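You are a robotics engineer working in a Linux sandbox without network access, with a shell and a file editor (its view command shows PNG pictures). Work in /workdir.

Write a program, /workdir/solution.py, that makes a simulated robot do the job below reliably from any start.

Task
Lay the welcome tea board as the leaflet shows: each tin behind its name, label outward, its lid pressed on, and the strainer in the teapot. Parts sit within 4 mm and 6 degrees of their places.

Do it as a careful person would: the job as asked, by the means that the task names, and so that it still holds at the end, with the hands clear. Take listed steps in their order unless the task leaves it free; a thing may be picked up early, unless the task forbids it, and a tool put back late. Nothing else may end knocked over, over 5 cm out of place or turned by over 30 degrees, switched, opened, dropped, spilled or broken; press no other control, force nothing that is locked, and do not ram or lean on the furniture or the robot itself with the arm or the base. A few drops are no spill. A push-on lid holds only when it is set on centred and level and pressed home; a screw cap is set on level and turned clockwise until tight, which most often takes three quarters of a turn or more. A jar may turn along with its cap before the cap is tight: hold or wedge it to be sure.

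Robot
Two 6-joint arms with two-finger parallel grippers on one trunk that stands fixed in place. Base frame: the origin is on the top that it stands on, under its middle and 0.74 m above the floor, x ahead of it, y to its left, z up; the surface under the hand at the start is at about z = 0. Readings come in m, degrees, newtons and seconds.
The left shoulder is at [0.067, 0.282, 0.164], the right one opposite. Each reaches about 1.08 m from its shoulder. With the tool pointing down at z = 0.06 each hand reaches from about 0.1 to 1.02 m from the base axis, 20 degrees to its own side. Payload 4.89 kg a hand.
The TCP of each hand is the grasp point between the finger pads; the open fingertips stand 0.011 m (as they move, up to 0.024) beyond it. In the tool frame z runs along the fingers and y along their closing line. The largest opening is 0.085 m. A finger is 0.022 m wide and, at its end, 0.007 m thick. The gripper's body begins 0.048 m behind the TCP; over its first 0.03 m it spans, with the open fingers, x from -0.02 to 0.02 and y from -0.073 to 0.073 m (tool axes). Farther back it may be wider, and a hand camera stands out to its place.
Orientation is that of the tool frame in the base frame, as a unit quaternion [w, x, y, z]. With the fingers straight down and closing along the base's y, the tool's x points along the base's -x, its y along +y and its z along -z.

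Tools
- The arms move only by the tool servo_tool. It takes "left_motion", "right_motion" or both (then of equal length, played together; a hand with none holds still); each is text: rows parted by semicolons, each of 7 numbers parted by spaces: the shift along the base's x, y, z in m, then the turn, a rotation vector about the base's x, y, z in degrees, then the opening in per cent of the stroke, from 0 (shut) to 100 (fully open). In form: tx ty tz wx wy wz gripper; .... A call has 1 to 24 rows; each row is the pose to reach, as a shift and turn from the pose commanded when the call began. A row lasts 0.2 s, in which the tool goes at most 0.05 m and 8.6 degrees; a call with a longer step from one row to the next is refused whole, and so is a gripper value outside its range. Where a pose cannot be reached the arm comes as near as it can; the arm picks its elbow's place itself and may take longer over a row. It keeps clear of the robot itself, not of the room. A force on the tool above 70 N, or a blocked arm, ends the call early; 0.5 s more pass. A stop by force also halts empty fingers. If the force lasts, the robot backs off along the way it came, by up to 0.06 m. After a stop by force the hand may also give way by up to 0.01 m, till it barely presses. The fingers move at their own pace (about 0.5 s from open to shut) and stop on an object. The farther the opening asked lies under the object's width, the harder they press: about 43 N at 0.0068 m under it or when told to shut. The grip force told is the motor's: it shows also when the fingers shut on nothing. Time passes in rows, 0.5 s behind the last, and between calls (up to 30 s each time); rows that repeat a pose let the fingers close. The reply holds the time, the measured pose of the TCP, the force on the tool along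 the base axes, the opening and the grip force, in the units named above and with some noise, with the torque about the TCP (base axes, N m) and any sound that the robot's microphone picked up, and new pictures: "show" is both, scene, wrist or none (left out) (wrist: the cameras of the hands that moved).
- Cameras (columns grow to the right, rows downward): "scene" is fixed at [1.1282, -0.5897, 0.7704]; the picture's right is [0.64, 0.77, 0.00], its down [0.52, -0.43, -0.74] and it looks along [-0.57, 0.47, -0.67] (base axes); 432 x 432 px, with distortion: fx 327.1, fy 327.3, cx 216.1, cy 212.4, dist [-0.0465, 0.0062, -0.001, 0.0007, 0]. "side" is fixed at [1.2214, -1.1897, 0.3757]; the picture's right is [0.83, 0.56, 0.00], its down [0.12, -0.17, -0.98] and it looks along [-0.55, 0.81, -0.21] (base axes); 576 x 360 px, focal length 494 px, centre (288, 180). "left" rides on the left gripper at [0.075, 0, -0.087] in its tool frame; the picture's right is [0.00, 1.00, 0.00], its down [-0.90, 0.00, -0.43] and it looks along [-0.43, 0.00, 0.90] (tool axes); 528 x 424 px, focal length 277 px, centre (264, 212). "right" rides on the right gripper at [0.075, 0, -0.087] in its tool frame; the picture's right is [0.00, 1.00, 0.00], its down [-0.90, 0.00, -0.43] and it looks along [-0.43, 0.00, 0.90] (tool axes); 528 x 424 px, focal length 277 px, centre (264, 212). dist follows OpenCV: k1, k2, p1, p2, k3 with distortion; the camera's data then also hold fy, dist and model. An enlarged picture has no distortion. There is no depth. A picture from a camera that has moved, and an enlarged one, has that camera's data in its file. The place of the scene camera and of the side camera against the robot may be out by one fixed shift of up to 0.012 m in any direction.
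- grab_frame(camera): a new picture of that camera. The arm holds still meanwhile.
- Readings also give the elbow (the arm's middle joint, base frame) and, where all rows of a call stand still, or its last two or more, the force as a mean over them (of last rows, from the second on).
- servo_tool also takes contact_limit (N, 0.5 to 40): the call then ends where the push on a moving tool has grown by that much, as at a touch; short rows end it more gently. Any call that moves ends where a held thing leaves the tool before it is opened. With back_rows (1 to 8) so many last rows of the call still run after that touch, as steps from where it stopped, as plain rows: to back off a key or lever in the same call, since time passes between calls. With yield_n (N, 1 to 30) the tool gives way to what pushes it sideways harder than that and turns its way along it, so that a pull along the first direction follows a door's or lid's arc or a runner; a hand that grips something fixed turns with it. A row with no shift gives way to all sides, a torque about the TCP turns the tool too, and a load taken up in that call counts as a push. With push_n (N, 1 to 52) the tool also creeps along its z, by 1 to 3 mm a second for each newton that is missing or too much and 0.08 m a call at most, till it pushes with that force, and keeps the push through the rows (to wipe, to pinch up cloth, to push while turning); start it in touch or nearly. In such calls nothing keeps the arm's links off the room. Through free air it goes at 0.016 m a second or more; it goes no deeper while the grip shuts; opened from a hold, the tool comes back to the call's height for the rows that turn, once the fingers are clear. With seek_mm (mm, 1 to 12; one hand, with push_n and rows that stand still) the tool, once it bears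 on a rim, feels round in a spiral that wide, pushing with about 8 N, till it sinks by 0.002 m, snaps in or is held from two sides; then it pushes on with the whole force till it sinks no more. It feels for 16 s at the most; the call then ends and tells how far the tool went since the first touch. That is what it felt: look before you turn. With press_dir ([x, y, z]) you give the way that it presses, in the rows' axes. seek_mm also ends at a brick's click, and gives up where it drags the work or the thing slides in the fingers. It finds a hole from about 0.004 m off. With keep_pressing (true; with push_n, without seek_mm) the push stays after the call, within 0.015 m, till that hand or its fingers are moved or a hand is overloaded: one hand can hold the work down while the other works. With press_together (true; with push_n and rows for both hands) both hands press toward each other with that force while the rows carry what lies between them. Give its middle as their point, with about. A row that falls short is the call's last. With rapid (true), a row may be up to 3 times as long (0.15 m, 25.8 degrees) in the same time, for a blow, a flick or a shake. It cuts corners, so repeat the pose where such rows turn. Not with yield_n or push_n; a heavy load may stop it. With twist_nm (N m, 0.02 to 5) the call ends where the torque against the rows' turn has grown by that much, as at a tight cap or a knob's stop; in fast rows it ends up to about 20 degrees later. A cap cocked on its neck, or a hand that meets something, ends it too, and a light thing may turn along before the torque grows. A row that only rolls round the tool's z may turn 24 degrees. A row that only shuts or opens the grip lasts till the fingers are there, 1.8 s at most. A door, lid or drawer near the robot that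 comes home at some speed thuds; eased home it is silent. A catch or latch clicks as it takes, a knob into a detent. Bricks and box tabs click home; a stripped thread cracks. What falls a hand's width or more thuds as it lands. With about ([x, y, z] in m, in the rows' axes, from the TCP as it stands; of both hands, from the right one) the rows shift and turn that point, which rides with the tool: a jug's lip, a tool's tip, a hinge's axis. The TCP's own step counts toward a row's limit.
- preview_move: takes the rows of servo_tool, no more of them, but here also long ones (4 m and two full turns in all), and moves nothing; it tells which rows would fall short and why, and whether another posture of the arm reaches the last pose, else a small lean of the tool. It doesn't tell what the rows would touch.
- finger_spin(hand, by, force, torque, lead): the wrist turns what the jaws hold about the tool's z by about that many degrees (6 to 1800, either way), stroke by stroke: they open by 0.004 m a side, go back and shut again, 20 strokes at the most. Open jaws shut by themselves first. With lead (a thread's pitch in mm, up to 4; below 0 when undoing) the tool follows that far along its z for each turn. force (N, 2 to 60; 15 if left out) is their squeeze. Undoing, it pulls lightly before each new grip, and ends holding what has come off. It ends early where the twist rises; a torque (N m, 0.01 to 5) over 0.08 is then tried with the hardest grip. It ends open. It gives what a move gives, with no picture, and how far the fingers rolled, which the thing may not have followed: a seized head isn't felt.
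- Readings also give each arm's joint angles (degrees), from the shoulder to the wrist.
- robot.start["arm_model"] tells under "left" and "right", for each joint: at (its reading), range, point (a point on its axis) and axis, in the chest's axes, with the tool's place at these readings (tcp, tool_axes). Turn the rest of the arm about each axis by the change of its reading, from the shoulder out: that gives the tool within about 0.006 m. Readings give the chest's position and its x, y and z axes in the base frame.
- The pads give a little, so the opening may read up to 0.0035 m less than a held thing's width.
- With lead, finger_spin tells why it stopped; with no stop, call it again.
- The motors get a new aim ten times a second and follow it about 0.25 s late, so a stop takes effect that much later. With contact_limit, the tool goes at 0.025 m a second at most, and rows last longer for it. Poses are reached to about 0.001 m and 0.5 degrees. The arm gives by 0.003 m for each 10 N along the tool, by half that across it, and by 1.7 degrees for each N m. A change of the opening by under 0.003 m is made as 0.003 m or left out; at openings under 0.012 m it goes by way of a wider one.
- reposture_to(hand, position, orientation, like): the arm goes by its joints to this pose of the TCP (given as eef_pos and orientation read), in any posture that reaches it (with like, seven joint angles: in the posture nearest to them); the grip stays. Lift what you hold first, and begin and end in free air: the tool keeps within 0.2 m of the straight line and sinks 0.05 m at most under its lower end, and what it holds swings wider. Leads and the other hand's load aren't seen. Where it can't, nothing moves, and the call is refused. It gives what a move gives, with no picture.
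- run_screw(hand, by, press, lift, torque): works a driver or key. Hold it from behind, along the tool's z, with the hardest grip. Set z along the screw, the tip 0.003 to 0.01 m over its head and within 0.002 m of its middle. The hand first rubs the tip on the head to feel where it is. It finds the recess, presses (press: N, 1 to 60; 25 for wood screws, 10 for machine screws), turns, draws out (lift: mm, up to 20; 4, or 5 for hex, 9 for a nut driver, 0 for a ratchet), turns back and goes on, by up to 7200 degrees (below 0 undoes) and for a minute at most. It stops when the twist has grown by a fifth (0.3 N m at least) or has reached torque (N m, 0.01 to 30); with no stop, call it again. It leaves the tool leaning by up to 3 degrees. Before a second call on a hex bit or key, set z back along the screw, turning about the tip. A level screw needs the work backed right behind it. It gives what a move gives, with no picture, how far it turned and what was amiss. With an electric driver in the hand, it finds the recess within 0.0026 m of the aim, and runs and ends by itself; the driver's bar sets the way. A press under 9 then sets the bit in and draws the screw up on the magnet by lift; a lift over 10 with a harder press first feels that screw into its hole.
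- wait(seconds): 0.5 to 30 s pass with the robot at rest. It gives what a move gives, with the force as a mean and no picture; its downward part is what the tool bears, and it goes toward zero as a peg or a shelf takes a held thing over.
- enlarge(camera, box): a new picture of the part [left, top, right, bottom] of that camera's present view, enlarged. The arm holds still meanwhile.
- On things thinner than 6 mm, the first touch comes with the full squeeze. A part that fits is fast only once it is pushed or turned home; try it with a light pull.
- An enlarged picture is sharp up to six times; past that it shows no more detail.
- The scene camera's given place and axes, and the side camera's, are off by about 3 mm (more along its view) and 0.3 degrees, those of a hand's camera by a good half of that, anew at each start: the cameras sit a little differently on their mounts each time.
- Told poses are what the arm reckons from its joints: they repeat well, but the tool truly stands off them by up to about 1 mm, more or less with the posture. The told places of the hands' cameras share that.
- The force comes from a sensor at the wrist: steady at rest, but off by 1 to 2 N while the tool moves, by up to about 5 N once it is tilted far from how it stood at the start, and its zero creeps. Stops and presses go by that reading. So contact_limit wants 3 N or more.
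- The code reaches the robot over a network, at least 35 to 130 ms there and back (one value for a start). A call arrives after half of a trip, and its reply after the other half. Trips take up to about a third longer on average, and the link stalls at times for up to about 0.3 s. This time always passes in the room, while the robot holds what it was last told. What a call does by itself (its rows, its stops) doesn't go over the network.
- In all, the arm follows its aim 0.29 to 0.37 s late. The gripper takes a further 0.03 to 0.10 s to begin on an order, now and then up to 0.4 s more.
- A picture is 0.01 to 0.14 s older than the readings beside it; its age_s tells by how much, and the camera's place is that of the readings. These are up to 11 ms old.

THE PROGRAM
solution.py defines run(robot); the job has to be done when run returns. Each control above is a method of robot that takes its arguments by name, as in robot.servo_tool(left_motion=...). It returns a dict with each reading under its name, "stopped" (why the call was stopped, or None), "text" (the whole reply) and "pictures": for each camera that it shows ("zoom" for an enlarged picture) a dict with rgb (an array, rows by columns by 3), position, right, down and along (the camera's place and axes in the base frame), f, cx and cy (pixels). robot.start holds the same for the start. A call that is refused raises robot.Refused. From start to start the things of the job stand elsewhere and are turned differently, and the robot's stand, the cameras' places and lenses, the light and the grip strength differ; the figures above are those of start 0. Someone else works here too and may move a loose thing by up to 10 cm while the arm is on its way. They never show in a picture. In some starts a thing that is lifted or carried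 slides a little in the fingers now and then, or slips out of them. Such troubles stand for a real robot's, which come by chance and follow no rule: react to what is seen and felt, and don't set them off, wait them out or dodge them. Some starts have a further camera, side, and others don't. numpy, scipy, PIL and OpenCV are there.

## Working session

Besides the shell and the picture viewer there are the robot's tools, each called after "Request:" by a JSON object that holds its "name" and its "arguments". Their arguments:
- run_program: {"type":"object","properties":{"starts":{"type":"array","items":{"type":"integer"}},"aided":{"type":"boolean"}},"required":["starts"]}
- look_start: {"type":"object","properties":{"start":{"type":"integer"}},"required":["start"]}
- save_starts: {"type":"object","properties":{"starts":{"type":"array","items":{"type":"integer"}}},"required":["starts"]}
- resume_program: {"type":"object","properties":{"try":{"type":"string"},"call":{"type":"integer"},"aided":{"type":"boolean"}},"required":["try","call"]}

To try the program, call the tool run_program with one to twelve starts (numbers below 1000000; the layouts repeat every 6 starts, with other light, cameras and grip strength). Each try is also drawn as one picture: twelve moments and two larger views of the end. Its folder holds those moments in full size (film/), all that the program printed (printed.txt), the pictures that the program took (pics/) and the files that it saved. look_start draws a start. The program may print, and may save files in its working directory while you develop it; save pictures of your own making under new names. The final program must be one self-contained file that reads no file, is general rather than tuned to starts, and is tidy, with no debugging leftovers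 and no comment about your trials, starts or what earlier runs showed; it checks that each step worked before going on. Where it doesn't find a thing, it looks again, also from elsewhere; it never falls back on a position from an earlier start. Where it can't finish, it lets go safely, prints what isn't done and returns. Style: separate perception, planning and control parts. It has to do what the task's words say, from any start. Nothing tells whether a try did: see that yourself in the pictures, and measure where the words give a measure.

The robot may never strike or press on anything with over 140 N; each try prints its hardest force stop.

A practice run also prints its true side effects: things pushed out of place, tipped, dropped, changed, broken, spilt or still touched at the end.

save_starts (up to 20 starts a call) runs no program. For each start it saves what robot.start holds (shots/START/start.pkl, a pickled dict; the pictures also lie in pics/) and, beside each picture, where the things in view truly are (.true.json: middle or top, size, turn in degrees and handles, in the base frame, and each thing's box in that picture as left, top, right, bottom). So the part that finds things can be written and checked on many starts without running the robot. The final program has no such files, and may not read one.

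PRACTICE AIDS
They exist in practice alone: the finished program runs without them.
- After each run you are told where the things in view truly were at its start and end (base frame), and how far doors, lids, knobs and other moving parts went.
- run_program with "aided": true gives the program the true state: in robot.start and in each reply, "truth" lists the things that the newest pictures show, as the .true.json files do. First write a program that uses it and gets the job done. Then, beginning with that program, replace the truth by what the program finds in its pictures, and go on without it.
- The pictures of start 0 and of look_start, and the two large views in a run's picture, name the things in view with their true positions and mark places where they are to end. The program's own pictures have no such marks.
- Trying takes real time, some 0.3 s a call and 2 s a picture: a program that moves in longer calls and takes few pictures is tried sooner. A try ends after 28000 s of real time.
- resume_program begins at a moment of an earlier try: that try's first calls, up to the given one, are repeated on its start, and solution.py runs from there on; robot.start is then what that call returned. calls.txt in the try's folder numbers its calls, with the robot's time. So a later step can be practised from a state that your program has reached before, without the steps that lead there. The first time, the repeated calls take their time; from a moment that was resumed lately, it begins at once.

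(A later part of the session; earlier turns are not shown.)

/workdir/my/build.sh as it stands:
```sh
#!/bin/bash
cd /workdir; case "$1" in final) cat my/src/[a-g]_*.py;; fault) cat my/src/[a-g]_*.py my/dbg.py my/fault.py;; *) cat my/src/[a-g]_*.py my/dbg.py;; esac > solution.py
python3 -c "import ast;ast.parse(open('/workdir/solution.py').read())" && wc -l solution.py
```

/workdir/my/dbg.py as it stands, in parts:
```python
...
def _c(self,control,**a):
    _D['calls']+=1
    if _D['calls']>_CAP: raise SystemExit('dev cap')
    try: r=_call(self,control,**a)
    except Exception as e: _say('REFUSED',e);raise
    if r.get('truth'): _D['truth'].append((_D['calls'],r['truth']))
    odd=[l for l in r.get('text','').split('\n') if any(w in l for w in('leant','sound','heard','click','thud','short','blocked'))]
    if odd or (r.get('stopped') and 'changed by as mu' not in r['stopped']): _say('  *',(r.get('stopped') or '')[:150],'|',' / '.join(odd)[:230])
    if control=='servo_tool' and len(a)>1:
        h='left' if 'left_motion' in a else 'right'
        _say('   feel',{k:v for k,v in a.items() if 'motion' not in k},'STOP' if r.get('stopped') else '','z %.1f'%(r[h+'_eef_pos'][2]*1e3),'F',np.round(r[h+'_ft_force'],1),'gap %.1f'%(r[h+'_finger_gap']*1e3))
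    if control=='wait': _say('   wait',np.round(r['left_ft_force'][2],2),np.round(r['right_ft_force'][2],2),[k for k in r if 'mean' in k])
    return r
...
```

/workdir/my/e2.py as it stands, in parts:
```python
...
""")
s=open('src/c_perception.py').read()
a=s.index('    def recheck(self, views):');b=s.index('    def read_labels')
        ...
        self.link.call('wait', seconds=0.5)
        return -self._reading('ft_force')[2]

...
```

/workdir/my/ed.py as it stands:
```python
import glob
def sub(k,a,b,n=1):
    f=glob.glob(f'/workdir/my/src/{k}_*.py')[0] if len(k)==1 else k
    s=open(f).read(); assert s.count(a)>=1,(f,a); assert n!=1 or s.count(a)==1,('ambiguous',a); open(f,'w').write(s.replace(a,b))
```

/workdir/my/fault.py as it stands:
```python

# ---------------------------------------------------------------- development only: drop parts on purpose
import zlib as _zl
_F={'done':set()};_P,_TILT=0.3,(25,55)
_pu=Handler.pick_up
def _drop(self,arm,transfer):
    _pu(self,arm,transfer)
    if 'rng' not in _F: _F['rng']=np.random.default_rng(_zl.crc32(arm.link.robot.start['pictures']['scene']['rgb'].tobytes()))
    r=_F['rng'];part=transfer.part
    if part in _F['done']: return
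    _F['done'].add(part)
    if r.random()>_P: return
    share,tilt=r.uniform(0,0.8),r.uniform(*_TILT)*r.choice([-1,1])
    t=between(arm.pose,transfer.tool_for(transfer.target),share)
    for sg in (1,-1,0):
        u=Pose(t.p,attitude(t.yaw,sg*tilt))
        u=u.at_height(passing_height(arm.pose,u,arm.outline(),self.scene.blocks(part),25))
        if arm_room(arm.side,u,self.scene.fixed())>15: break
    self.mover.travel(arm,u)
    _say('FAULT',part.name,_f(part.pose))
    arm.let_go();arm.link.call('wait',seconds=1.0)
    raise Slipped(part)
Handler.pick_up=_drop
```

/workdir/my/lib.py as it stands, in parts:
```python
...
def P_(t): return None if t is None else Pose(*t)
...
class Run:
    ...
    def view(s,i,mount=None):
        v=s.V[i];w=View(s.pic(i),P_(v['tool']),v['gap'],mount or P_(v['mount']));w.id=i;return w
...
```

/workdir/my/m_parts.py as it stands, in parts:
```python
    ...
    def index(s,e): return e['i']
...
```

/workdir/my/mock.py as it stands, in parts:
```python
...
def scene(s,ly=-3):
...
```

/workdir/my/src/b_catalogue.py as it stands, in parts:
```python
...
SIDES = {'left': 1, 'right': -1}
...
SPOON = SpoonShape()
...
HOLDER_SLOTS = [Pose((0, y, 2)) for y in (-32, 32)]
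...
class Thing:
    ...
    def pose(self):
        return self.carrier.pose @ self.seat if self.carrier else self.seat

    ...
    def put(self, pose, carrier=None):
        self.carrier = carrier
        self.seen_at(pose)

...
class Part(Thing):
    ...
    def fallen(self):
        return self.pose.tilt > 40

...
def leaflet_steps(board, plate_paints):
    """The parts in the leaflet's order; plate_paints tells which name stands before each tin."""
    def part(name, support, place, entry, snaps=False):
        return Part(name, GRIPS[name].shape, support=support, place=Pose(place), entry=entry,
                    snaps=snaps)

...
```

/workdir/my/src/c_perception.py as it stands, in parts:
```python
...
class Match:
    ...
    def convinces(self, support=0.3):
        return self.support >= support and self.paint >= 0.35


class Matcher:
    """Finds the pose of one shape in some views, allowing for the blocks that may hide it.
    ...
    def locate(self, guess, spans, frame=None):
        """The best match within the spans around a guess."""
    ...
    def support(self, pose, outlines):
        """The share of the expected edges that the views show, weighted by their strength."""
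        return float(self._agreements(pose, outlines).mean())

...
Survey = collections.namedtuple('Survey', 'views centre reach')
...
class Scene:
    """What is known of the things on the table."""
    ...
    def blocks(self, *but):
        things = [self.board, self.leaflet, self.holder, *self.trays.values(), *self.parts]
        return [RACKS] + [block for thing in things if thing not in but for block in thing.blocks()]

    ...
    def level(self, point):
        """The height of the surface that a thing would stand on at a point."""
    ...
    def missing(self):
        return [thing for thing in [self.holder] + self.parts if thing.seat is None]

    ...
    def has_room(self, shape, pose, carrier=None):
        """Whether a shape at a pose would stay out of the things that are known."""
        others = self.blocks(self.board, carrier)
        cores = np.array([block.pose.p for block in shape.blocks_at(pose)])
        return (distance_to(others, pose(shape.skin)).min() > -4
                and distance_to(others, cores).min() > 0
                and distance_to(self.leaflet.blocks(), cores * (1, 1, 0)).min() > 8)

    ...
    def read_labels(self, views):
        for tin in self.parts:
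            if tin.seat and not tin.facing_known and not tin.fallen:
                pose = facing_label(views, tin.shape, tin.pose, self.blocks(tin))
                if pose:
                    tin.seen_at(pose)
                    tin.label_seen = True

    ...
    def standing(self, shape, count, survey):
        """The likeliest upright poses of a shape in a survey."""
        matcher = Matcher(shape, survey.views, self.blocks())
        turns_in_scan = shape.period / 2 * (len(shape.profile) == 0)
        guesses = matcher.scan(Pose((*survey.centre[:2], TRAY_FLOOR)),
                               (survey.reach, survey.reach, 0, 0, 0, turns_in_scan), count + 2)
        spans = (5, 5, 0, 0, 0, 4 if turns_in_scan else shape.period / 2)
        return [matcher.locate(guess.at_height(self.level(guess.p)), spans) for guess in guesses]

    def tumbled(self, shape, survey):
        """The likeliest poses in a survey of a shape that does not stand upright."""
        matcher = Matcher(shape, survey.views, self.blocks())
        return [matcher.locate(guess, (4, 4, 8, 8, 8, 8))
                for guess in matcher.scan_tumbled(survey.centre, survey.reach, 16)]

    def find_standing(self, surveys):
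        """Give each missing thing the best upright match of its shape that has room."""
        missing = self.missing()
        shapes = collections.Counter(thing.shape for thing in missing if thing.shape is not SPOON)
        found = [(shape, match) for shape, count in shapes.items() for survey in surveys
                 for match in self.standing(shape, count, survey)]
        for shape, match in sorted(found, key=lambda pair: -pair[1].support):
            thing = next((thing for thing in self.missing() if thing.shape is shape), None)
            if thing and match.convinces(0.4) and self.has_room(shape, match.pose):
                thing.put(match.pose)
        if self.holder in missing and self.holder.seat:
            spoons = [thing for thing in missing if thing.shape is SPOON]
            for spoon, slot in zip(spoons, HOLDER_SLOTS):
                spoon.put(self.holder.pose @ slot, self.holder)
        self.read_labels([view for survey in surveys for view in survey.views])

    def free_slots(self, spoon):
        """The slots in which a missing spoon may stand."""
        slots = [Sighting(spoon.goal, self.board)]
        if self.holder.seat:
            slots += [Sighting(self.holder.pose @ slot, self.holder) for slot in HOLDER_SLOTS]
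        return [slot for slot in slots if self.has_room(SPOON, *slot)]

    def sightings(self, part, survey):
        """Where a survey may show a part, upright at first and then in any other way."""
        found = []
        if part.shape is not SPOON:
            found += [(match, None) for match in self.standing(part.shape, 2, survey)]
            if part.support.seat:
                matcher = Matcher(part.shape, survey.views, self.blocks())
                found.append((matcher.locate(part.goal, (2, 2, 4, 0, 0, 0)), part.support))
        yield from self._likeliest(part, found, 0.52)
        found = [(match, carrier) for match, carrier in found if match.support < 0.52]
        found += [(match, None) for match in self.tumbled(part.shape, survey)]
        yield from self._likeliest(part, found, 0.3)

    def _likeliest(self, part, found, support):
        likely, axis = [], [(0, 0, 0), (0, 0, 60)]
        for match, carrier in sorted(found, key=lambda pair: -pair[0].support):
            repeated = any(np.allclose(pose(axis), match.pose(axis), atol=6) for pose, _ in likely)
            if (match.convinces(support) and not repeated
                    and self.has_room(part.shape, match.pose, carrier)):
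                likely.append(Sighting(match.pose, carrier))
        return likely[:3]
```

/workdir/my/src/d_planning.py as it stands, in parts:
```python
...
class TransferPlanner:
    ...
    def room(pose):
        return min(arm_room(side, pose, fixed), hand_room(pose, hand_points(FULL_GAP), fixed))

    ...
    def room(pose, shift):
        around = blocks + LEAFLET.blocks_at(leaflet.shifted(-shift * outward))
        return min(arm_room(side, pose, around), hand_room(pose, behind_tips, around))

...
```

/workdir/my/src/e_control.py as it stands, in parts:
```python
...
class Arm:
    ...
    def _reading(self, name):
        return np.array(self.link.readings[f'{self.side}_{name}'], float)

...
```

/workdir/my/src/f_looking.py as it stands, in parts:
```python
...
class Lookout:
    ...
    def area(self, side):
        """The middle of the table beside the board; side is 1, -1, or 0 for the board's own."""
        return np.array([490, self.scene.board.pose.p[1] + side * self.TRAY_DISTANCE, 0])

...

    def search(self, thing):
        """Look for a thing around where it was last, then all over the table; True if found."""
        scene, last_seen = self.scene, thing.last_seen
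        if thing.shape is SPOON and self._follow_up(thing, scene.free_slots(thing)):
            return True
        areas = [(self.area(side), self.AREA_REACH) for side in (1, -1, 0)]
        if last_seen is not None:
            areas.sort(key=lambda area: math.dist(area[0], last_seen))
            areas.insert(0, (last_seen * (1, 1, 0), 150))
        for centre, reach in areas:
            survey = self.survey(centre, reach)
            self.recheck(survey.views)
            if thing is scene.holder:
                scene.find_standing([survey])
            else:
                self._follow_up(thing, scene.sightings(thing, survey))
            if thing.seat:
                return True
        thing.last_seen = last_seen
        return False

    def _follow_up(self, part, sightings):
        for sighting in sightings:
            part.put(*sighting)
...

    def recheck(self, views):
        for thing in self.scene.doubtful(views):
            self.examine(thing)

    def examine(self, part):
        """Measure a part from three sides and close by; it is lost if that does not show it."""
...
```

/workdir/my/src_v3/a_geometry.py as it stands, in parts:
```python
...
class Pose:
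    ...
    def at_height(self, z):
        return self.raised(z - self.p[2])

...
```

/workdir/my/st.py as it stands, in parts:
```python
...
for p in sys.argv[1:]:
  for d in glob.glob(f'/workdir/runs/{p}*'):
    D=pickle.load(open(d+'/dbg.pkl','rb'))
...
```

View /workdir/my/z.png

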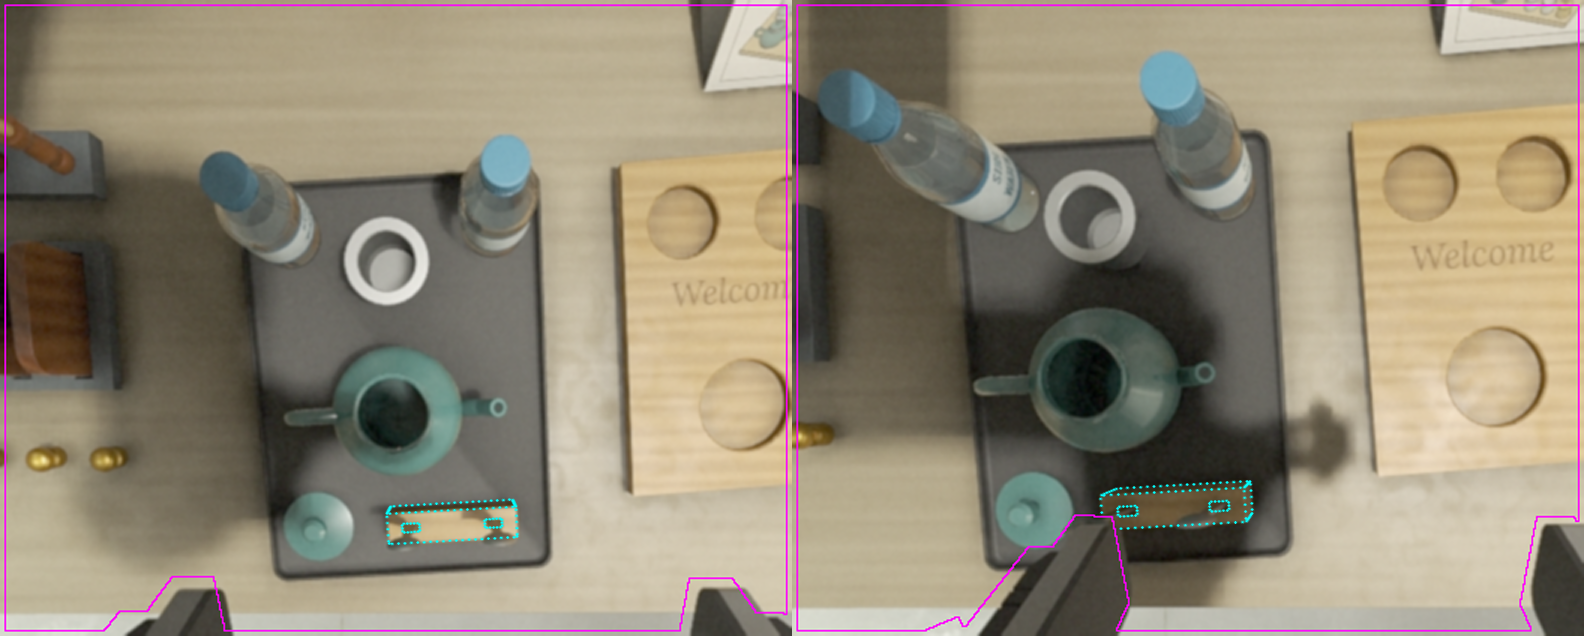

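```bash
cd /workdir/my; cat > e3.py <<'E'
from ed import sub
sub('c',"spans = (5, 5, 0, 0, 0, 4 if turns_in_scan else shape.period / 2)","spans = (6, 15, 0, 0, 0, 4) if turns_in_scan else (6, 6, 0, 0, 0, shape.period / 2)\n        guesses = [guess.at_height(self.level(guess.p)) for guess in guesses]")
sub('c',"return [matcher.locate(guess.at_height(self.level(guess.p)), spans) for guess in guesses]","return [matcher.locate(guess, spans, guess) for guess in guesses]")
s=open('src/c_perception.py').read()
a=s.index('    def sightings(self');b=s.index('    def _likeliest')
s=s[:a]+'''    def sightings(self, thing, survey):
        """Where a survey may show a thing: upright at first, then fallen if it may have fallen."""
        found, may_have_fallen = [], thing in self.parts and thing.last_seen is not None
        if thing.shape is not SPOON:
            found += [(match, None) for match in self.standing(thing.shape, 2, survey)]
            if may_have_fallen and thing.support.seat:
                matcher = Matcher(thing.shape, survey.views, self.blocks())
                found.append((matcher.locate(thing.goal, (2, 2, 4, 0, 0, 0)), thing.support))
        yield from self._likeliest(thing, found, 0.52)
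        found = [(match, carrier) for match, carrier in found if match.support < 0.52]
        if may_have_fallen:
            found += [(match, None) for match in self.tumbled(thing.shape, survey)]
        yield from self._likeliest(thing, found, 0.3)

'''+s[b:]
s=s.replace("def _likeliest(self, part,","def _likeliest(self, thing,").replace("self.has_room(part.shape, match.pose, carrier)","self.has_room(thing.shape, match.pose, carrier)")
a=s.index('    def find_standing');b=s.index('    def free_slots')
s=s[:a]+'''    def find_standing(self, surveys):
        """Give each missing thing the best upright match of its shape that has room.

        The spoons are taken to be in their holder, until the fingers tell otherwise.
        """
        shapes = collections.Counter(thing.shape for thing in self.missing())
        found = [(shape, match) for shape, count in shapes.items() if shape is not SPOON
                 for survey in surveys for match in self.standing(shape, count, survey)]
        for shape, match in sorted(found, key=lambda pair: -pair[1].support):
            thing = next((thing for thing in self.missing() if thing.shape is shape), None)
            if thing and match.convinces(0.4) and self.has_room(shape, match.pose):
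                thing.put(match.pose)
        if self.holder.seat:
            spoons = [part for part in self.parts if part.shape is SPOON]
            for spoon, slot in zip(spoons, HOLDER_SLOTS):
                spoon.put(self.holder.pose @ slot, self.holder)
        self.read_labels([view for survey in surveys for view in survey.views])

'''+s[b:]
open('src/c_perception.py','w').write(s)
s=open('src/f_looking.py').read()
a=s.index('    def search(self');b=s.index('    def recheck')
s=s[:a]+'''    def search(self, thing):
        """Look for a thing around where it was last, then all over the table; True if found."""
        last_seen = thing.last_seen
        for sighting in self._sightings(thing):
            thing.put(*sighting)
            if self.examine(thing):
                return True
            thing.last_seen = last_seen
        return False

    def _sightings(self, thing):
        areas = [(self.area(side), self.AREA_REACH) for side in (1, -1, 0)]
        if thing.last_seen is not None:
            areas.sort(key=lambda area: math.dist(area[0], thing.last_seen))
            areas.insert(0, (thing.last_seen * (1, 1, 0), 150))
        if thing.shape is SPOON:
            yield from self.scene.free_slots(thing)
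        for centre, reach in areas:
            survey = self.survey(centre, reach)
            self.recheck(survey.views)
            yield from self.scene.sightings(thing, survey)

'''+s[b:]
open('src/f_looking.py','w').write(s)
sub('e',"self._reading('ft_force')[2]","self._reading('mean force')[2]")
sub('dbg.py',"np.round(r['left_ft_force'][2],2),np.round(r['right_ft_force'][2],2),[k for k in r if 'mean' in k])","r['left_mean force'],r['right_mean force'])")
E
python3 e3.py; cat > t12.py <<'E'
from lib import *
# replay the stock-taking of runs offline
for d in sum([sorted(glob.glob(f'/workdir/runs/{p}*')) for p in sys.argv[1:]],[]):
    r=Run(d);sc=Scene();F=r.D['fits'];t0=time.time()
    tr=[f for f in F if f['shape']=='TRAY'];groups=[]
    for f in tr:
        if f['views'] not in groups: groups.append(f['views'])
    B=[f for f in F if f['shape']=='BOARD' and max(f['views'])<max(groups[1])][-1];sc.board.put(P_(B['pose']))
    sc.leaflet.put(P_([f for f in F if f['shape']=='LEAFLET' and max(f['views'])<max(groups[0])][-1]['pose']))
    sv=[]
    for side,g in zip(SIDES,groups):
        sc.trays[side].put(P_(max([f for f in tr if f['views']==g],key=lambda f:f['support'])['pose']))
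        sv.append(Survey([r.view(i) for i in g],np.array([490,sc.board.pose.p[1]+SIDES[side]*370,0]),220))
    sc.parts=leaflet_steps(sc.board,('green','red','blue'));sc.find_standing(sv)
    sup=[(round(Matcher(t.shape,sv[int(t.pose.p[1]<-70)].views).locate(t.pose,(0,)*6).support,2),t.name) for t in [sc.holder]+sc.parts if t.seat and t.shape is not SPOON]
    print(os.path.basename(d),[t.name for t in sc.missing()],sorted(sup)[:3],[t.name for t in sc.parts if not t.facing_known],'%.0fs'%(time.time()-t0),flush=True)
E
nproc; (python3 t12.py 022 021 018 & python3 t12.py 017_start2 & python3 t12.py 017_start3; wait)
```

```text
2
022_start37 [] [(0.51, 'teapot lid'), (0.55, 'spoon holder'), (0.58, 'teapot')] [] 16s
017_start30 [] [(0.53, 'spoon holder'), (0.55, 'teapot'), (0.56, 'teapot lid')] [] 16s
017_start24 [] [(0.53, 'spoon holder'), (0.55, 'teapot'), (0.55, 'teapot lid')] [] 17s
017_start31 [] [(0.56, 'spoon holder'), (0.56, 'teapot lid'), (0.61, 'teapot')] [] 16s
022_start38 [] [(0.53, 'spoon holder'), (0.58, 'teapot'), (0.58, 'teapot lid')] [] 16s
017_start25 [] [(0.54, 'teapot lid'), (0.55, 'spoon holder'), (0.58, 'teapot')] [] 18s
021_start36 [] [(0.47, 'spoon holder'), (0.51, 'teapot'), (0.56, 'teapot lid')] [] 15s
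017_start32 [] [(0.54, 'spoon holder'), (0.56, 'teapot lid'), (0.6, 'jar lid')] [] 17s
017_start26 [] [(0.55, 'spoon holder'), (0.56, 'teapot lid'), (0.59, 'teapot')] [] 14s
018_start25 [] [(0.53, 'teapot lid'), (0.55, 'spoon holder'), (0.6, 'teapot')] [] 17s
017_start33 [] [(0.52, 'spoon holder'), (0.58, 'jar lid'), (0.59, 'teapot lid')] [] 16s
017_start27 [] [(0.46, 'spoon holder'), (0.55, 'teapot'), (0.57, 'jar lid')] [] 16s
017_start28 [] [(0.52, 'teapot lid'), (0.55, 'spoon holder'), (0.56, 'teapot')] [] 9s
017_start34 [] [(0.5, 'teapot'), (0.5, 'teapot lid'), (0.53, 'spoon holder')] [] 10s
017_start29 [] [(0.53, 'spoon holder'), (0.55, 'teapot'), (0.6, 'teapot lid')] [] 11s
017_start35 [] [(0.55, 'spoon holder'), (0.55, 'teapot'), (0.56, 'teapot lid')] [] 10s
```

```bash
cd /workdir/my; ./build.sh
```

```text
2257 solution.py
```

Request:
{"name": "run_program", "arguments": {"starts": [39,40,41,42,43,44,45,46,47,48,49,50]}}

```text
start 39: the program ran to its end; ended at 742 s after 430 calls; force stops 0; side effects: none; picture: runs/023_start39/film.png
truly, at the start (base frame, m): bamboo tea board middle [0.491, -0.087, 0.027], turned 93.0 degrees; small water bottle middle [0.382, -0.53, 0.076], turned 92.0 degrees; small water bottle middle [0.376, -0.374, 0.076], turned 92.0 degrees; sencha tea tin middle [0.411, 0.353, 0.041], turned 92.0 degrees; breakfast tea tin middle [0.416, 0.197, 0.041], turned 92.0 degrees; jasmine tea tin middle [0.414, 0.275, 0.041], turned 92.0 degrees; teapot middle [0.516, -0.449, 0.047], turned 92.0 degrees; tea strainer middle [0.411, -0.451, 0.032], turned 92.0 degrees; teapot lid middle [0.608, -0.517, 0.022], turned 92.0 degrees; tea cup middle [0.498, 0.199, 0.032], turned 92.0 degrees; tea cup middle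 [0.495, 0.279, 0.032], turned 92.0 degrees; sugar jar middle [0.493, 0.358, 0.029], turned 92.0 degrees; sugar jar lid middle [0.573, 0.318, 0.022], turned 92.0 degrees; sugar spoon middle [0.602, -0.44, 0.064], turned 92.0 degrees; sugar spoon middle [0.6, -0.376, 0.064], turned 92.0 degrees; tin lid middle [0.647, 0.208, 0.013], turned -178.0 degrees
truly, at the end (base frame, m): bamboo tea board middle [0.491, -0.087, 0.027], turned 93.0 degrees; small water bottle middle [0.419, -0.245, 0.08], turned 92.0 degrees; small water bottle middle [0.415, -0.165, 0.08], turned 92.0 degrees; sencha tea tin middle [0.41, -0.071, 0.045], turned 93.0 degrees; breakfast tea tin middle [0.407, -0.001, 0.045], turned 93.0 degrees; jasmine tea tin middle [0.403, 0.069, 0.045], turned 93.0 degrees; teapot middle [0.556, -0.196, 0.051], turned 93.0 degrees; tea strainer middle [0.556, -0.195, 0.076], turned 92.0 degrees; teapot lid middle [0.557, -0.195, 0.11], turned 92.0 degrees; tea cup middle [0.567, -0.059, 0.036], turned 91.0 degrees; tea cup middle [0.564, 0.008, 0.036], turned 92.0 degrees; sugar jar middle [0.561, 0.077, 0.033], turned 91.0 degrees; sugar jar lid middle [0.561, 0.077, 0.065], turned 92.0 degrees; sugar spoon middle [0.497, -0.032, 0.08], turned 93.0 degrees; sugar spoon middle [0.493, 0.039, 0.08], turned 93.0 degrees; tin lid middle [0.41, -0.071, 0.077], turned 152.0 degrees
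the tea board is laid

start 40: the program ran to its end; ended at 781 s after 453 calls; force stops 0; side effects: none; picture: runs/023_start40/film.png
truly, at the start (base frame, m): bamboo tea board middle [0.495, -0.074, 0.027], turned 84.0 degrees; small water bottle middle [0.406, -0.498, 0.076], turned 90.0 degrees; small water bottle middle [0.406, -0.342, 0.076], turned 90.0 degrees; sencha tea tin middle [0.374, 0.365, 0.041], turned 100.0 degrees; breakfast tea tin middle [0.4, 0.211, 0.041], turned 100.0 degrees; jasmine tea tin middle [0.387, 0.288, 0.041], turned 100.0 degrees; teapot middle [0.543, -0.423, 0.047], turned 90.0 degrees; tea strainer middle [0.438, -0.42, 0.032], turned 90.0 degrees; teapot lid middle [0.633, -0.495, 0.022], turned 90.0 degrees; tea cup middle [0.481, 0.224, 0.032], turned 100.0 degrees; tea cup middle [0.468, 0.303, 0.032], turned 100.0 degrees; sugar jar middle [0.454, 0.381, 0.029], turned 100.0 degrees; sugar jar lid middle [0.54, 0.352, 0.022], turned 100.0 degrees; sugar spoon middle [0.629, -0.418, 0.064], turned 90.0 degrees; sugar spoon middle [0.63, -0.354, 0.064], turned 90.0 degrees; tin lid middle [0.627, 0.253, 0.013], turned -170.0 degrees
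truly, at the end (base frame, m): bamboo tea board middle [0.495, -0.074, 0.027], turned 84.0 degrees; small water bottle middle [0.399, -0.221, 0.08], turned 90.0 degrees; small water bottle middle [0.408, -0.14, 0.08], turned 90.0 degrees; sencha tea tin middle [0.417, -0.046, 0.045], turned 84.0 degrees; breakfast tea tin middle [0.425, 0.023, 0.045], turned 84.0 degrees; jasmine tea tin middle [0.431, 0.094, 0.045], turned 84.0 degrees; teapot middle [0.544, -0.191, 0.051], turned 84.0 degrees; tea strainer middle [0.543, -0.189, 0.076], turned 88.0 degrees; teapot lid middle [0.544, -0.189, 0.11], turned 90.0 degrees; tea cup middle [0.574, -0.056, 0.036], turned 100.0 degrees; tea cup middle [0.582, 0.01, 0.036], turned 100.0 degrees; sugar jar middle [0.589, 0.078, 0.033], turned 100.0 degrees; sugar jar lid middle [0.589, 0.078, 0.065], turned 100.0 degrees; sugar spoon middle [0.513, -0.02, 0.08], turned 84.0 degrees; sugar spoon middle [0.516, 0.05, 0.08], turned 84.0 degrees; tin lid middle [0.417, -0.046, 0.077], turned 176.0 degrees
trouble: the tin lid is not where it was
the tea board is laid

start 41: the program ran to its end; ended at 944 s after 557 calls; force stops 0; side effects: none; picture: runs/023_start41/film.png
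truly, at the start (base frame, m): bamboo tea board middle [0.486, -0.08, 0.027], turned 92.0 degrees; small water bottle middle [0.407, -0.506, 0.076], turned 86.0 degrees; small water bottle middle [0.417, -0.351, 0.076], turned 86.0 degrees; sencha tea tin middle [0.406, 0.367, 0.041], turned 90.0 degrees; breakfast tea tin middle [0.406, 0.211, 0.041], turned 90.0 degrees; jasmine tea tin middle [0.406, 0.289, 0.041], turned 90.0 degrees; teapot middle [0.549, -0.44, 0.047], turned 86.0 degrees; tea strainer middle [0.444, -0.431, 0.032], turned 86.0 degrees; teapot lid middle [0.634, -0.517, 0.022], turned 86.0 degrees; tea cup middle [0.488, 0.21, 0.032], turned 90.0 degrees; tea cup middle [0.488, 0.291, 0.032], turned 90.0 degrees; sugar jar middle [0.488, 0.37, 0.029], turned 90.0 degrees; sugar jar lid middle [0.567, 0.327, 0.022], turned 90.0 degrees; sugar spoon middle [0.635, -0.44, 0.064], turned 86.0 degrees; sugar spoon middle [0.64, -0.376, 0.064], turned 86.0 degrees; tin lid middle [0.637, 0.215, 0.013], turned -180.0 degrees
truly, at the end (base frame, m): bamboo tea board middle [0.486, -0.08, 0.027], turned 92.0 degrees; small water bottle middle [0.412, -0.239, 0.08], turned 71.0 degrees; small water bottle middle [0.408, -0.158, 0.08], turned 87.0 degrees; sencha tea tin middle [0.406, -0.063, 0.045], turned 92.0 degrees; breakfast tea tin middle [0.402, 0.008, 0.045], turned 92.0 degrees; jasmine tea tin middle [0.401, 0.076, 0.045], turned 92.0 degrees; teapot middle [0.55, -0.191, 0.051], turned 93.0 degrees; tea strainer middle [0.549, -0.188, 0.076], turned 85.0 degrees; teapot lid middle [0.55, -0.188, 0.11], turned 88.0 degrees; tea cup middle [0.563, -0.052, 0.036], turned 89.0 degrees; tea cup middle [0.561, 0.015, 0.036], turned 90.0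 degrees; sugar jar middle [0.558, 0.083, 0.033], turned 75.0 degrees; sugar jar lid middle [0.558, 0.083, 0.065], turned 90.0 degrees; sugar spoon middle [0.494, -0.024, 0.08], turned 92.0 degrees; sugar spoon middle [0.491, 0.046, 0.08], turned 92.0 degrees; tin lid middle [0.406, -0.063, 0.077], turned 179.0 degrees
trouble: the teapot lid is not where it was
the tea board is laid

start 42: the program ran to its end; ended at 767 s after 466 calls; force stops 0; side effects: none; picture: runs/023_start42/film.png
truly, at the start (base frame, m): bamboo tea board middle [0.494, -0.08, 0.027], turned 85.0 degrees; small water bottle middle [0.373, -0.503, 0.076], turned 84.0 degrees; small water bottle middle [0.389, -0.348, 0.076], turned 84.0 degrees; sencha tea tin middle [0.377, 0.391, 0.041], turned 89.0 degrees; breakfast tea tin middle [0.374, 0.235, 0.041], turned 89.0 degrees; jasmine tea tin middle [0.375, 0.313, 0.041], turned 89.0 degrees; teapot middle [0.517, -0.442, 0.047], turned 84.0 degrees; tea strainer middle [0.413, -0.429, 0.032], turned 84.0 degrees; teapot lid middle [0.599, -0.523, 0.022], turned 84.0 degrees; tea cup middle [0.456, 0.233, 0.032], turned 89.0 degrees; tea cup middle [0.457, 0.314, 0.032], turned 89.0 degrees; sugar jar middle [0.459, 0.393, 0.029], turned 89.0 degrees; sugar jar lid middle [0.537, 0.348, 0.022], turned 89.0 degrees; sugar spoon middle [0.604, -0.446, 0.064], turned 84.0 degrees; sugar spoon middle [0.611, -0.382, 0.064], turned 84.0 degrees; tin lid middle [0.605, 0.235, 0.013], turned 179.0 degrees
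truly, at the end (base frame, m): bamboo tea board middle [0.494, -0.08, 0.027], turned 85.0 degrees; small water bottle middle [0.401, -0.228, 0.08], turned 83.0 degrees; small water bottle middle [0.409, -0.149, 0.08], turned 83.0 degrees; sencha tea tin middle [0.416, -0.053, 0.045], turned 85.0 degrees; breakfast tea tin middle [0.422, 0.016, 0.045], turned 85.0 degrees; jasmine tea tin middle [0.428, 0.086, 0.045], turned 85.0 degrees; teapot middle [0.545, -0.196, 0.051], turned 85.0 degrees; tea strainer middle [0.544, -0.194, 0.076], turned 83.0 degrees; teapot lid middle [0.543, -0.195, 0.11], turned 84.0 degrees; tea cup middle [0.573, -0.062, 0.036], turned 89.0 degrees; tea cup middle [0.578, 0.005, 0.036], turned 89.0 degrees; sugar jar middle [0.584, 0.072, 0.033], turned 71.0 degrees; sugar jar lid middle [0.585, 0.071, 0.065], turned 89.0 degrees; sugar spoon middle [0.508, -0.026, 0.08], turned 85.0 degrees; sugar spoon middle [0.517, 0.043, 0.08], turned 85.0 degrees; tin lid middle [0.416, -0.053, 0.077], turned 179.0 degrees
the tea board is laid

start 43: the program ran to its end; ended at 807 s after 479 calls; force stops 0; side effects: none; picture: runs/023_start43/film.png
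truly, at the start (base frame, m): bamboo tea board middle [0.424, -0.077, 0.027], turned 91.0 degrees; small water bottle middle [0.369, -0.512, 0.076], turned 82.0 degrees; small water bottle middle [0.391, -0.358, 0.076], turned 82.0 degrees; sencha tea tin middle [0.395, 0.389, 0.041], turned 83.0 degrees; breakfast tea tin middle [0.376, 0.234, 0.041], turned 83.0 degrees; jasmine tea tin middle [0.385, 0.312, 0.041], turned 83.0 degrees; teapot middle [0.515, -0.457, 0.047], turned 82.0 degrees; tea strainer middle [0.412, -0.44, 0.032], turned 82.0 degrees; teapot lid middle [0.594, -0.54, 0.022], turned 82.0 degrees; tea cup middle [0.457, 0.223, 0.032], turned 83.0 degrees; tea cup middle [0.467, 0.304, 0.032], turned 83.0 degrees; sugar jar middle [0.476, 0.382, 0.029], turned 83.0 degrees; sugar jar lid middle [0.55, 0.33, 0.022], turned 83.0 degrees; sugar spoon middle [0.602, -0.464, 0.064], turned 82.0 degrees; sugar spoon middle [0.611, -0.4, 0.064], turned 82.0 degrees; tin lid middle [0.606, 0.211, 0.013], turned 173.0 degrees
truly, at the end (base frame, m): bamboo tea board middle [0.424, -0.077, 0.027], turned 91.0 degrees; small water bottle middle [0.347, -0.233, 0.08], turned 66.0 degrees; small water bottle middle [0.346, -0.153, 0.08], turned 82.0 degrees; sencha tea tin middle [0.344, -0.058, 0.045], turned 90.0 degrees; breakfast tea tin middle [0.343, 0.011, 0.045], turned 91.0 degrees; jasmine tea tin middle [0.342, 0.081, 0.045], turned 91.0 degrees; teapot middle [0.485, -0.188, 0.051], turned 90.0 degrees; tea strainer middle [0.485, -0.186, 0.076], turned 82.0 degrees; teapot lid middle [0.485, -0.186, 0.11], turned 82.0 degrees; tea cup middle [0.502, -0.052, 0.036], turned 80.0 degrees; tea cup middle [0.501, 0.015, 0.036], turned 84.0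 degrees; sugar jar middle [0.501, 0.084, 0.033], turned 83.0 degrees; sugar jar lid middle [0.5, 0.084, 0.065], turned 83.0 degrees; sugar spoon middle [0.432, -0.022, 0.08], turned 91.0 degrees; sugar spoon middle [0.432, 0.048, 0.08], turned 91.0 degrees; tin lid middle [0.344, -0.058, 0.077], turned 171.0 degrees
trouble: the bottle slipped out of the fingers
trouble: the jasmine tin is not where it was
the tea board is laid

start 44: the program ran to its end; ended at 811 s after 474 calls; force stops 0; side effects: none; picture: runs/023_start44/film.png
truly, at the start (base frame, m): bamboo tea board middle [0.466, -0.071, 0.027], turned 94.0 degrees; small water bottle middle [0.404, -0.53, 0.076], turned 93.0 degrees; small water bottle middle [0.396, -0.374, 0.076], turned 93.0 degrees; sencha tea tin middle [0.409, 0.379, 0.041], turned 85.0 degrees; breakfast tea tin middle [0.396, 0.223, 0.041], turned 85.0 degrees; jasmine tea tin middle [0.402, 0.301, 0.041], turned 85.0 degrees; teapot middle [0.537, -0.447, 0.047], turned 93.0 degrees; tea strainer middle [0.432, -0.45, 0.032], turned 93.0 degrees; teapot lid middle [0.631, -0.514, 0.022], turned 93.0 degrees; tea cup middle [0.478, 0.216, 0.032], turned 85.0 degrees; tea cup middle [0.484, 0.296, 0.032], turned 85.0 degrees; sugar jar middle [0.491, 0.375, 0.029], turned 85.0 degrees; sugar jar lid middle [0.566, 0.326, 0.022], turned 85.0 degrees; sugar spoon middle [0.623, -0.437, 0.064], turned 93.0 degrees; sugar spoon middle [0.62, -0.373, 0.064], turned 93.0 degrees; tin lid middle [0.626, 0.208, 0.013], turned 175.0 degrees
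truly, at the end (base frame, m): bamboo tea board middle [0.466, -0.071, 0.027], turned 94.0 degrees; small water bottle middle [0.397, -0.231, 0.08], turned 93.0 degrees; small water bottle middle [0.392, -0.152, 0.08], turned 92.0 degrees; sencha tea tin middle [0.384, -0.057, 0.045], turned 95.0 degrees; breakfast tea tin middle [0.379, 0.012, 0.045], turned 94.0 degrees; jasmine tea tin middle [0.373, 0.081, 0.045], turned 94.0 degrees; teapot middle [0.533, -0.18, 0.051], turned 94.0 degrees; tea strainer middle [0.533, -0.177, 0.076], turned 93.0 degrees; teapot lid middle [0.533, -0.177, 0.11], turned 93.0 degrees; tea cup middle [0.542, -0.041, 0.036], turned 85.0 degrees; tea cup middle [0.536, 0.026, 0.036], turned 86.0 degrees; sugar jar middle [0.531, 0.094, 0.033], turned 85.0 degrees; sugar jar lid middle [0.532, 0.093, 0.065], turned 85.0 degrees; sugar spoon middle [0.471, -0.016, 0.08], turned 94.0 degrees; sugar spoon middle [0.465, 0.054, 0.08], turned 94.0 degrees; tin lid middle [0.384, -0.057, 0.077], turned 176.0 degrees
trouble: the sencha tin is not where it was
trouble: the fingers met something at the sencha tin
the tea board is laid

start 45: the program ran to its end; ended at 752 s after 457 calls; force stops 0; side effects: none; picture: runs/023_start45/film.png
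truly, at the start (base frame, m): bamboo tea board middle [0.491, -0.087, 0.027], turned 93.0 degrees; small water bottle middle [0.382, -0.53, 0.076], turned 92.0 degrees; small water bottle middle [0.376, -0.374, 0.076], turned 92.0 degrees; sencha tea tin middle [0.411, 0.353, 0.041], turned 92.0 degrees; breakfast tea tin middle [0.416, 0.197, 0.041], turned 92.0 degrees; jasmine tea tin middle [0.414, 0.275, 0.041], turned 92.0 degrees; teapot middle [0.516, -0.449, 0.047], turned 92.0 degrees; tea strainer middle [0.411, -0.451, 0.032], turned 92.0 degrees; teapot lid middle [0.608, -0.517, 0.022], turned 92.0 degrees; tea cup middle [0.498, 0.198, 0.032], turned 92.0 degrees; tea cup middle [0.496, 0.279, 0.032], turned 92.0 degrees; sugar jar middle [0.493, 0.358, 0.029], turned 92.0 degrees; sugar jar lid middle [0.573, 0.318, 0.022], turned 92.0 degrees; sugar spoon middle [0.602, -0.441, 0.064], turned 92.0 degrees; sugar spoon middle [0.599, -0.377, 0.064], turned 92.0 degrees; tin lid middle [0.647, 0.208, 0.013], turned -178.0 degrees
truly, at the end (base frame, m): bamboo tea board middle [0.491, -0.087, 0.027], turned 93.0 degrees; small water bottle middle [0.419, -0.246, 0.08], turned 92.0 degrees; small water bottle middle [0.415, -0.166, 0.08], turned 93.0 degrees; sencha tea tin middle [0.41, -0.071, 0.045], turned 93.0 degrees; breakfast tea tin middle [0.407, 0.0, 0.045], turned 93.0 degrees; jasmine tea tin middle [0.404, 0.069, 0.045], turned 93.0 degrees; teapot middle [0.556, -0.196, 0.051], turned 93.0 degrees; tea strainer middle [0.555, -0.194, 0.076], turned 88.0 degrees; teapot lid middle [0.556, -0.194, 0.11], turned 93.0 degrees; tea cup middle [0.567, -0.058, 0.036], turned 92.0 degrees; tea cup middle [0.563, 0.009, 0.036], turned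 92.0 degrees; sugar jar middle [0.561, 0.076, 0.033], turned 92.0 degrees; sugar jar lid middle [0.562, 0.076, 0.065], turned 91.0 degrees; sugar spoon middle [0.497, -0.032, 0.08], turned 92.0 degrees; sugar spoon middle [0.494, 0.039, 0.08], turned 92.0 degrees; tin lid middle [0.41, -0.071, 0.077], turned 151.0 degrees
trouble: the strainer is not where it was
the tea board is laid

start 46: the program ran to its end; ended at 719 s after 429 calls; force stops 0; side effects: none; picture: runs/023_start46/film.png
truly, at the start (base frame, m): bamboo tea board middle [0.495, -0.074, 0.027], turned 84.0 degrees; small water bottle middle [0.406, -0.498, 0.076], turned 90.0 degrees; small water bottle middle [0.406, -0.342, 0.076], turned 90.0 degrees; sencha tea tin middle [0.374, 0.365, 0.041], turned 100.0 degrees; breakfast tea tin middle [0.4, 0.211, 0.041], turned 100.0 degrees; jasmine tea tin middle [0.387, 0.288, 0.041], turned 100.0 degrees; teapot middle [0.543, -0.423, 0.047], turned 90.0 degrees; tea strainer middle [0.438, -0.42, 0.032], turned 90.0 degrees; teapot lid middle [0.633, -0.495, 0.022], turned 90.0 degrees; tea cup middle [0.481, 0.224, 0.032], turned 100.0 degrees; tea cup middle [0.468, 0.304, 0.032], turned 100.0 degrees; sugar jar middle [0.454, 0.381, 0.029], turned 100.0 degrees; sugar jar lid middle [0.539, 0.352, 0.022], turned 100.0 degrees; sugar spoon middle [0.63, -0.418, 0.064], turned 90.0 degrees; sugar spoon middle [0.63, -0.354, 0.064], turned 90.0 degrees; tin lid middle [0.627, 0.254, 0.013], turned -170.0 degrees
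truly, at the end (base frame, m): bamboo tea board middle [0.495, -0.074, 0.027], turned 84.0 degrees; small water bottle middle [0.4, -0.22, 0.08], turned 90.0 degrees; small water bottle middle [0.409, -0.14, 0.08], turned 93.0 degrees; sencha tea tin middle [0.417, -0.045, 0.045], turned 84.0 degrees; breakfast tea tin middle [0.424, 0.024, 0.045], turned 84.0 degrees; jasmine tea tin middle [0.431, 0.093, 0.045], turned 84.0 degrees; teapot middle [0.543, -0.19, 0.051], turned 84.0 degrees; tea strainer middle [0.543, -0.188, 0.076], turned 90.0 degrees; teapot lid middle [0.543, -0.188, 0.11], turned 90.0 degrees; tea cup middle [0.574, -0.057, 0.036], turned 100.0 degrees; tea cup middle [0.582, 0.01, 0.036], turned 100.0 degrees; sugar jar middle [0.589, 0.078, 0.033], turned 100.0 degrees; sugar jar lid middle [0.589, 0.077, 0.065], turned 97.0 degrees; sugar spoon middle [0.509, -0.019, 0.08], turned 84.0 degrees; sugar spoon middle [0.516, 0.05, 0.08], turned 84.0 degrees; tin lid middle [0.417, -0.045, 0.077], turned -171.0 degrees
the tea board is laid

start 47: the program ran to its end; ended at 795 s after 461 calls; force stops 0; side effects: none; picture: runs/023_start47/film.png
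truly, at the start (base frame, m): bamboo tea board middle [0.486, -0.08, 0.027], turned 92.0 degrees; small water bottle middle [0.407, -0.506, 0.076], turned 86.0 degrees; small water bottle middle [0.417, -0.351, 0.076], turned 86.0 degrees; sencha tea tin middle [0.406, 0.367, 0.041], turned 90.0 degrees; breakfast tea tin middle [0.406, 0.211, 0.041], turned 90.0 degrees; jasmine tea tin middle [0.406, 0.289, 0.041], turned 90.0 degrees; teapot middle [0.549, -0.44, 0.047], turned 86.0 degrees; tea strainer middle [0.444, -0.431, 0.032], turned 86.0 degrees; teapot lid middle [0.634, -0.517, 0.022], turned 86.0 degrees; tea cup middle [0.488, 0.21, 0.032], turned 90.0 degrees; tea cup middle [0.488, 0.291, 0.032], turned 90.0 degrees; sugar jar middle [0.488, 0.37, 0.029], turned 90.0 degrees; sugar jar lid middle [0.567, 0.327, 0.022], turned 90.0 degrees; sugar spoon middle [0.635, -0.44, 0.064], turned 86.0 degrees; sugar spoon middle [0.64, -0.376, 0.064], turned 86.0 degrees; tin lid middle [0.637, 0.215, 0.013], turned -180.0 degrees
truly, at the end (base frame, m): bamboo tea board middle [0.486, -0.08, 0.027], turned 92.0 degrees; small water bottle middle [0.413, -0.237, 0.08], turned 71.0 degrees; small water bottle middle [0.41, -0.157, 0.08], turned 86.0 degrees; sencha tea tin middle [0.405, -0.063, 0.045], turned 92.0 degrees; breakfast tea tin middle [0.402, 0.008, 0.045], turned 92.0 degrees; jasmine tea tin middle [0.4, 0.076, 0.045], turned 93.0 degrees; teapot middle [0.55, -0.19, 0.051], turned 92.0 degrees; tea strainer middle [0.55, -0.187, 0.076], turned 72.0 degrees; teapot lid middle [0.55, -0.187, 0.11], turned 86.0 degrees; tea cup middle [0.562, -0.052, 0.036], turned 91.0 degrees; tea cup middle [0.56, 0.015, 0.036], turned 91.0 degrees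; sugar jar middle [0.557, 0.083, 0.033], turned 75.0 degrees; sugar jar lid middle [0.558, 0.083, 0.065], turned 90.0 degrees; sugar spoon middle [0.497, -0.024, 0.08], turned 92.0 degrees; sugar spoon middle [0.49, 0.046, 0.08], turned 92.0 degrees; tin lid middle [0.405, -0.063, 0.077], turned -180.0 degrees
trouble: the cup is not where it was
the tea board is laid

start 48: the program ran to its end; ended at 837 s after 496 calls; force stops 0; side effects: none; picture: runs/023_start48/film.png
truly, at the start (base frame, m): bamboo tea board middle [0.494, -0.08, 0.027], turned 85.0 degrees; small water bottle middle [0.373, -0.503, 0.076], turned 84.0 degrees; small water bottle middle [0.389, -0.348, 0.076], turned 84.0 degrees; sencha tea tin middle [0.377, 0.391, 0.041], turned 89.0 degrees; breakfast tea tin middle [0.374, 0.235, 0.041], turned 89.0 degrees; jasmine tea tin middle [0.375, 0.313, 0.041], turned 89.0 degrees; teapot middle [0.517, -0.442, 0.047], turned 84.0 degrees; tea strainer middle [0.413, -0.429, 0.032], turned 84.0 degrees; teapot lid middle [0.599, -0.523, 0.022], turned 84.0 degrees; tea cup middle [0.456, 0.233, 0.032], turned 89.0 degrees; tea cup middle [0.457, 0.314, 0.032], turned 89.0 degrees; sugar jar middle [0.459, 0.393, 0.029], turned 89.0 degrees; sugar jar lid middle [0.537, 0.348, 0.022], turned 89.0 degrees; sugar spoon middle [0.604, -0.446, 0.064], turned 84.0 degrees; sugar spoon middle [0.611, -0.382, 0.064], turned 84.0 degrees; tin lid middle [0.605, 0.235, 0.013], turned 179.0 degrees
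truly, at the end (base frame, m): bamboo tea board middle [0.494, -0.08, 0.027], turned 85.0 degrees; small water bottle middle [0.402, -0.228, 0.08], turned 69.0 degrees; small water bottle middle [0.408, -0.148, 0.08], turned 84.0 degrees; sencha tea tin middle [0.415, -0.053, 0.045], turned 85.0 degrees; breakfast tea tin middle [0.421, 0.016, 0.045], turned 85.0 degrees; jasmine tea tin middle [0.428, 0.085, 0.045], turned 85.0 degrees; teapot middle [0.544, -0.197, 0.051], turned 85.0 degrees; tea strainer middle [0.544, -0.194, 0.076], turned 83.0 degrees; teapot lid middle [0.544, -0.194, 0.11], turned 84.0 degrees; tea cup middle [0.573, -0.062, 0.036], turned 89.0 degrees; tea cup middle [0.578, 0.005, 0.036], turned 88.0 degrees; sugar jar middle [0.585, 0.072, 0.033], turned 74.0 degrees; sugar jar lid middle [0.585, 0.071, 0.065], turned 89.0 degrees; sugar spoon middle [0.508, -0.027, 0.08], turned 85.0 degrees; sugar spoon middle [0.513, 0.043, 0.08], turned 85.0 degrees; tin lid middle [0.415, -0.053, 0.078], turned 180.0 degrees
trouble: the breakfast tin is not where it was
trouble: the fingers met something at the breakfast tin
the tea board is laid

start 49: the program ran to its end; ended at 784 s after 440 calls; force stops 0; side effects: none; picture: runs/023_start49/film.png
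truly, at the start (base frame, m): bamboo tea board middle [0.424, -0.077, 0.027], turned 91.0 degrees; small water bottle middle [0.369, -0.512, 0.076], turned 82.0 degrees; small water bottle middle [0.391, -0.358, 0.076], turned 82.0 degrees; sencha tea tin middle [0.395, 0.389, 0.041], turned 83.0 degrees; breakfast tea tin middle [0.376, 0.234, 0.041], turned 83.0 degrees; jasmine tea tin middle [0.385, 0.312, 0.041], turned 83.0 degrees; teapot middle [0.515, -0.457, 0.047], turned 82.0 degrees; tea strainer middle [0.412, -0.44, 0.032], turned 82.0 degrees; teapot lid middle [0.594, -0.54, 0.022], turned 82.0 degrees; tea cup middle [0.457, 0.223, 0.032], turned 83.0 degrees; tea cup middle [0.467, 0.304, 0.032], turned 83.0 degrees; sugar jar middle [0.476, 0.382, 0.029], turned 83.0 degrees; sugar jar lid middle [0.55, 0.33, 0.022], turned 83.0 degrees; sugar spoon middle [0.602, -0.464, 0.064], turned 82.0 degrees; sugar spoon middle [0.611, -0.4, 0.064], turned 82.0 degrees; tin lid middle [0.606, 0.211, 0.013], turned 173.0 degrees
truly, at the end (base frame, m): bamboo tea board middle [0.424, -0.077, 0.027], turned 91.0 degrees; small water bottle middle [0.346, -0.233, 0.08], turned 82.0 degrees; small water bottle middle [0.346, -0.152, 0.08], turned 82.0 degrees; sencha tea tin middle [0.344, -0.058, 0.045], turned 91.0 degrees; breakfast tea tin middle [0.343, 0.011, 0.045], turned 90.0 degrees; jasmine tea tin middle [0.343, 0.082, 0.045], turned 91.0 degrees; teapot middle [0.486, -0.189, 0.051], turned 90.0 degrees; tea strainer middle [0.485, -0.186, 0.076], turned 82.0 degrees; teapot lid middle [0.485, -0.186, 0.11], turned 82.0 degrees; tea cup middle [0.502, -0.051, 0.036], turned 83.0 degrees; tea cup middle [0.501, 0.016, 0.036], turned 83.0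 degrees; sugar jar middle [0.5, 0.085, 0.033], turned 83.0 degrees; sugar jar lid middle [0.501, 0.084, 0.065], turned 83.0 degrees; sugar spoon middle [0.432, -0.022, 0.08], turned 91.0 degrees; sugar spoon middle [0.432, 0.049, 0.08], turned 91.0 degrees; tin lid middle [0.344, -0.058, 0.077], turned 172.0 degrees
the tea board is laid

start 50: the program ran to its end; ended at 817 s after 482 calls; force stops 0; side effects: none; picture: runs/023_start50/film.png
truly, at the start (base frame, m): bamboo tea board middle [0.466, -0.071, 0.027], turned 94.0 degrees; small water bottle middle [0.404, -0.53, 0.076], turned 93.0 degrees; small water bottle middle [0.396, -0.374, 0.076], turned 93.0 degrees; sencha tea tin middle [0.409, 0.379, 0.041], turned 85.0 degrees; breakfast tea tin middle [0.396, 0.223, 0.041], turned 85.0 degrees; jasmine tea tin middle [0.402, 0.301, 0.041], turned 85.0 degrees; teapot middle [0.537, -0.447, 0.047], turned 93.0 degrees; tea strainer middle [0.432, -0.45, 0.032], turned 93.0 degrees; teapot lid middle [0.631, -0.514, 0.022], turned 93.0 degrees; tea cup middle [0.477, 0.216, 0.032], turned 85.0 degrees; tea cup middle [0.484, 0.296, 0.032], turned 85.0 degrees; sugar jar middle [0.491, 0.375, 0.029], turned 85.0 degrees; sugar jar lid middle [0.566, 0.326, 0.022], turned 85.0 degrees; sugar spoon middle [0.624, -0.437, 0.064], turned 93.0 degrees; sugar spoon middle [0.62, -0.373, 0.064], turned 93.0 degrees; tin lid middle [0.626, 0.208, 0.013], turned 175.0 degrees
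truly, at the end (base frame, m): bamboo tea board middle [0.466, -0.071, 0.027], turned 94.0 degrees; small water bottle middle [0.398, -0.231, 0.08], turned 92.0 degrees; small water bottle middle [0.391, -0.152, 0.08], turned 85.0 degrees; sencha tea tin middle [0.385, -0.058, 0.045], turned 94.0 degrees; breakfast tea tin middle [0.38, 0.012, 0.045], turned 95.0 degrees; jasmine tea tin middle [0.374, 0.082, 0.045], turned 94.0 degrees; teapot middle [0.535, -0.179, 0.051], turned 95.0 degrees; tea strainer middle [0.535, -0.176, 0.076], turned 93.0 degrees; teapot lid middle [0.536, -0.176, 0.11], turned 93.0 degrees; tea cup middle [0.54, -0.041, 0.036], turned 85.0 degrees; tea cup middle [0.536, 0.026, 0.036], turned 85.0 degrees; sugar jar middle [0.532, 0.094, 0.033], turned 86.0 degrees; sugar jar lid middle [0.532, 0.094, 0.065], turned 85.0 degrees; sugar spoon middle [0.474, -0.016, 0.08], turned 94.0 degrees; sugar spoon middle [0.465, 0.055, 0.08], turned 94.0 degrees; tin lid middle [0.385, -0.058, 0.077], turned 177.0 degrees
trouble: the bottle slipped out of the fingers
the tea board is laid
```

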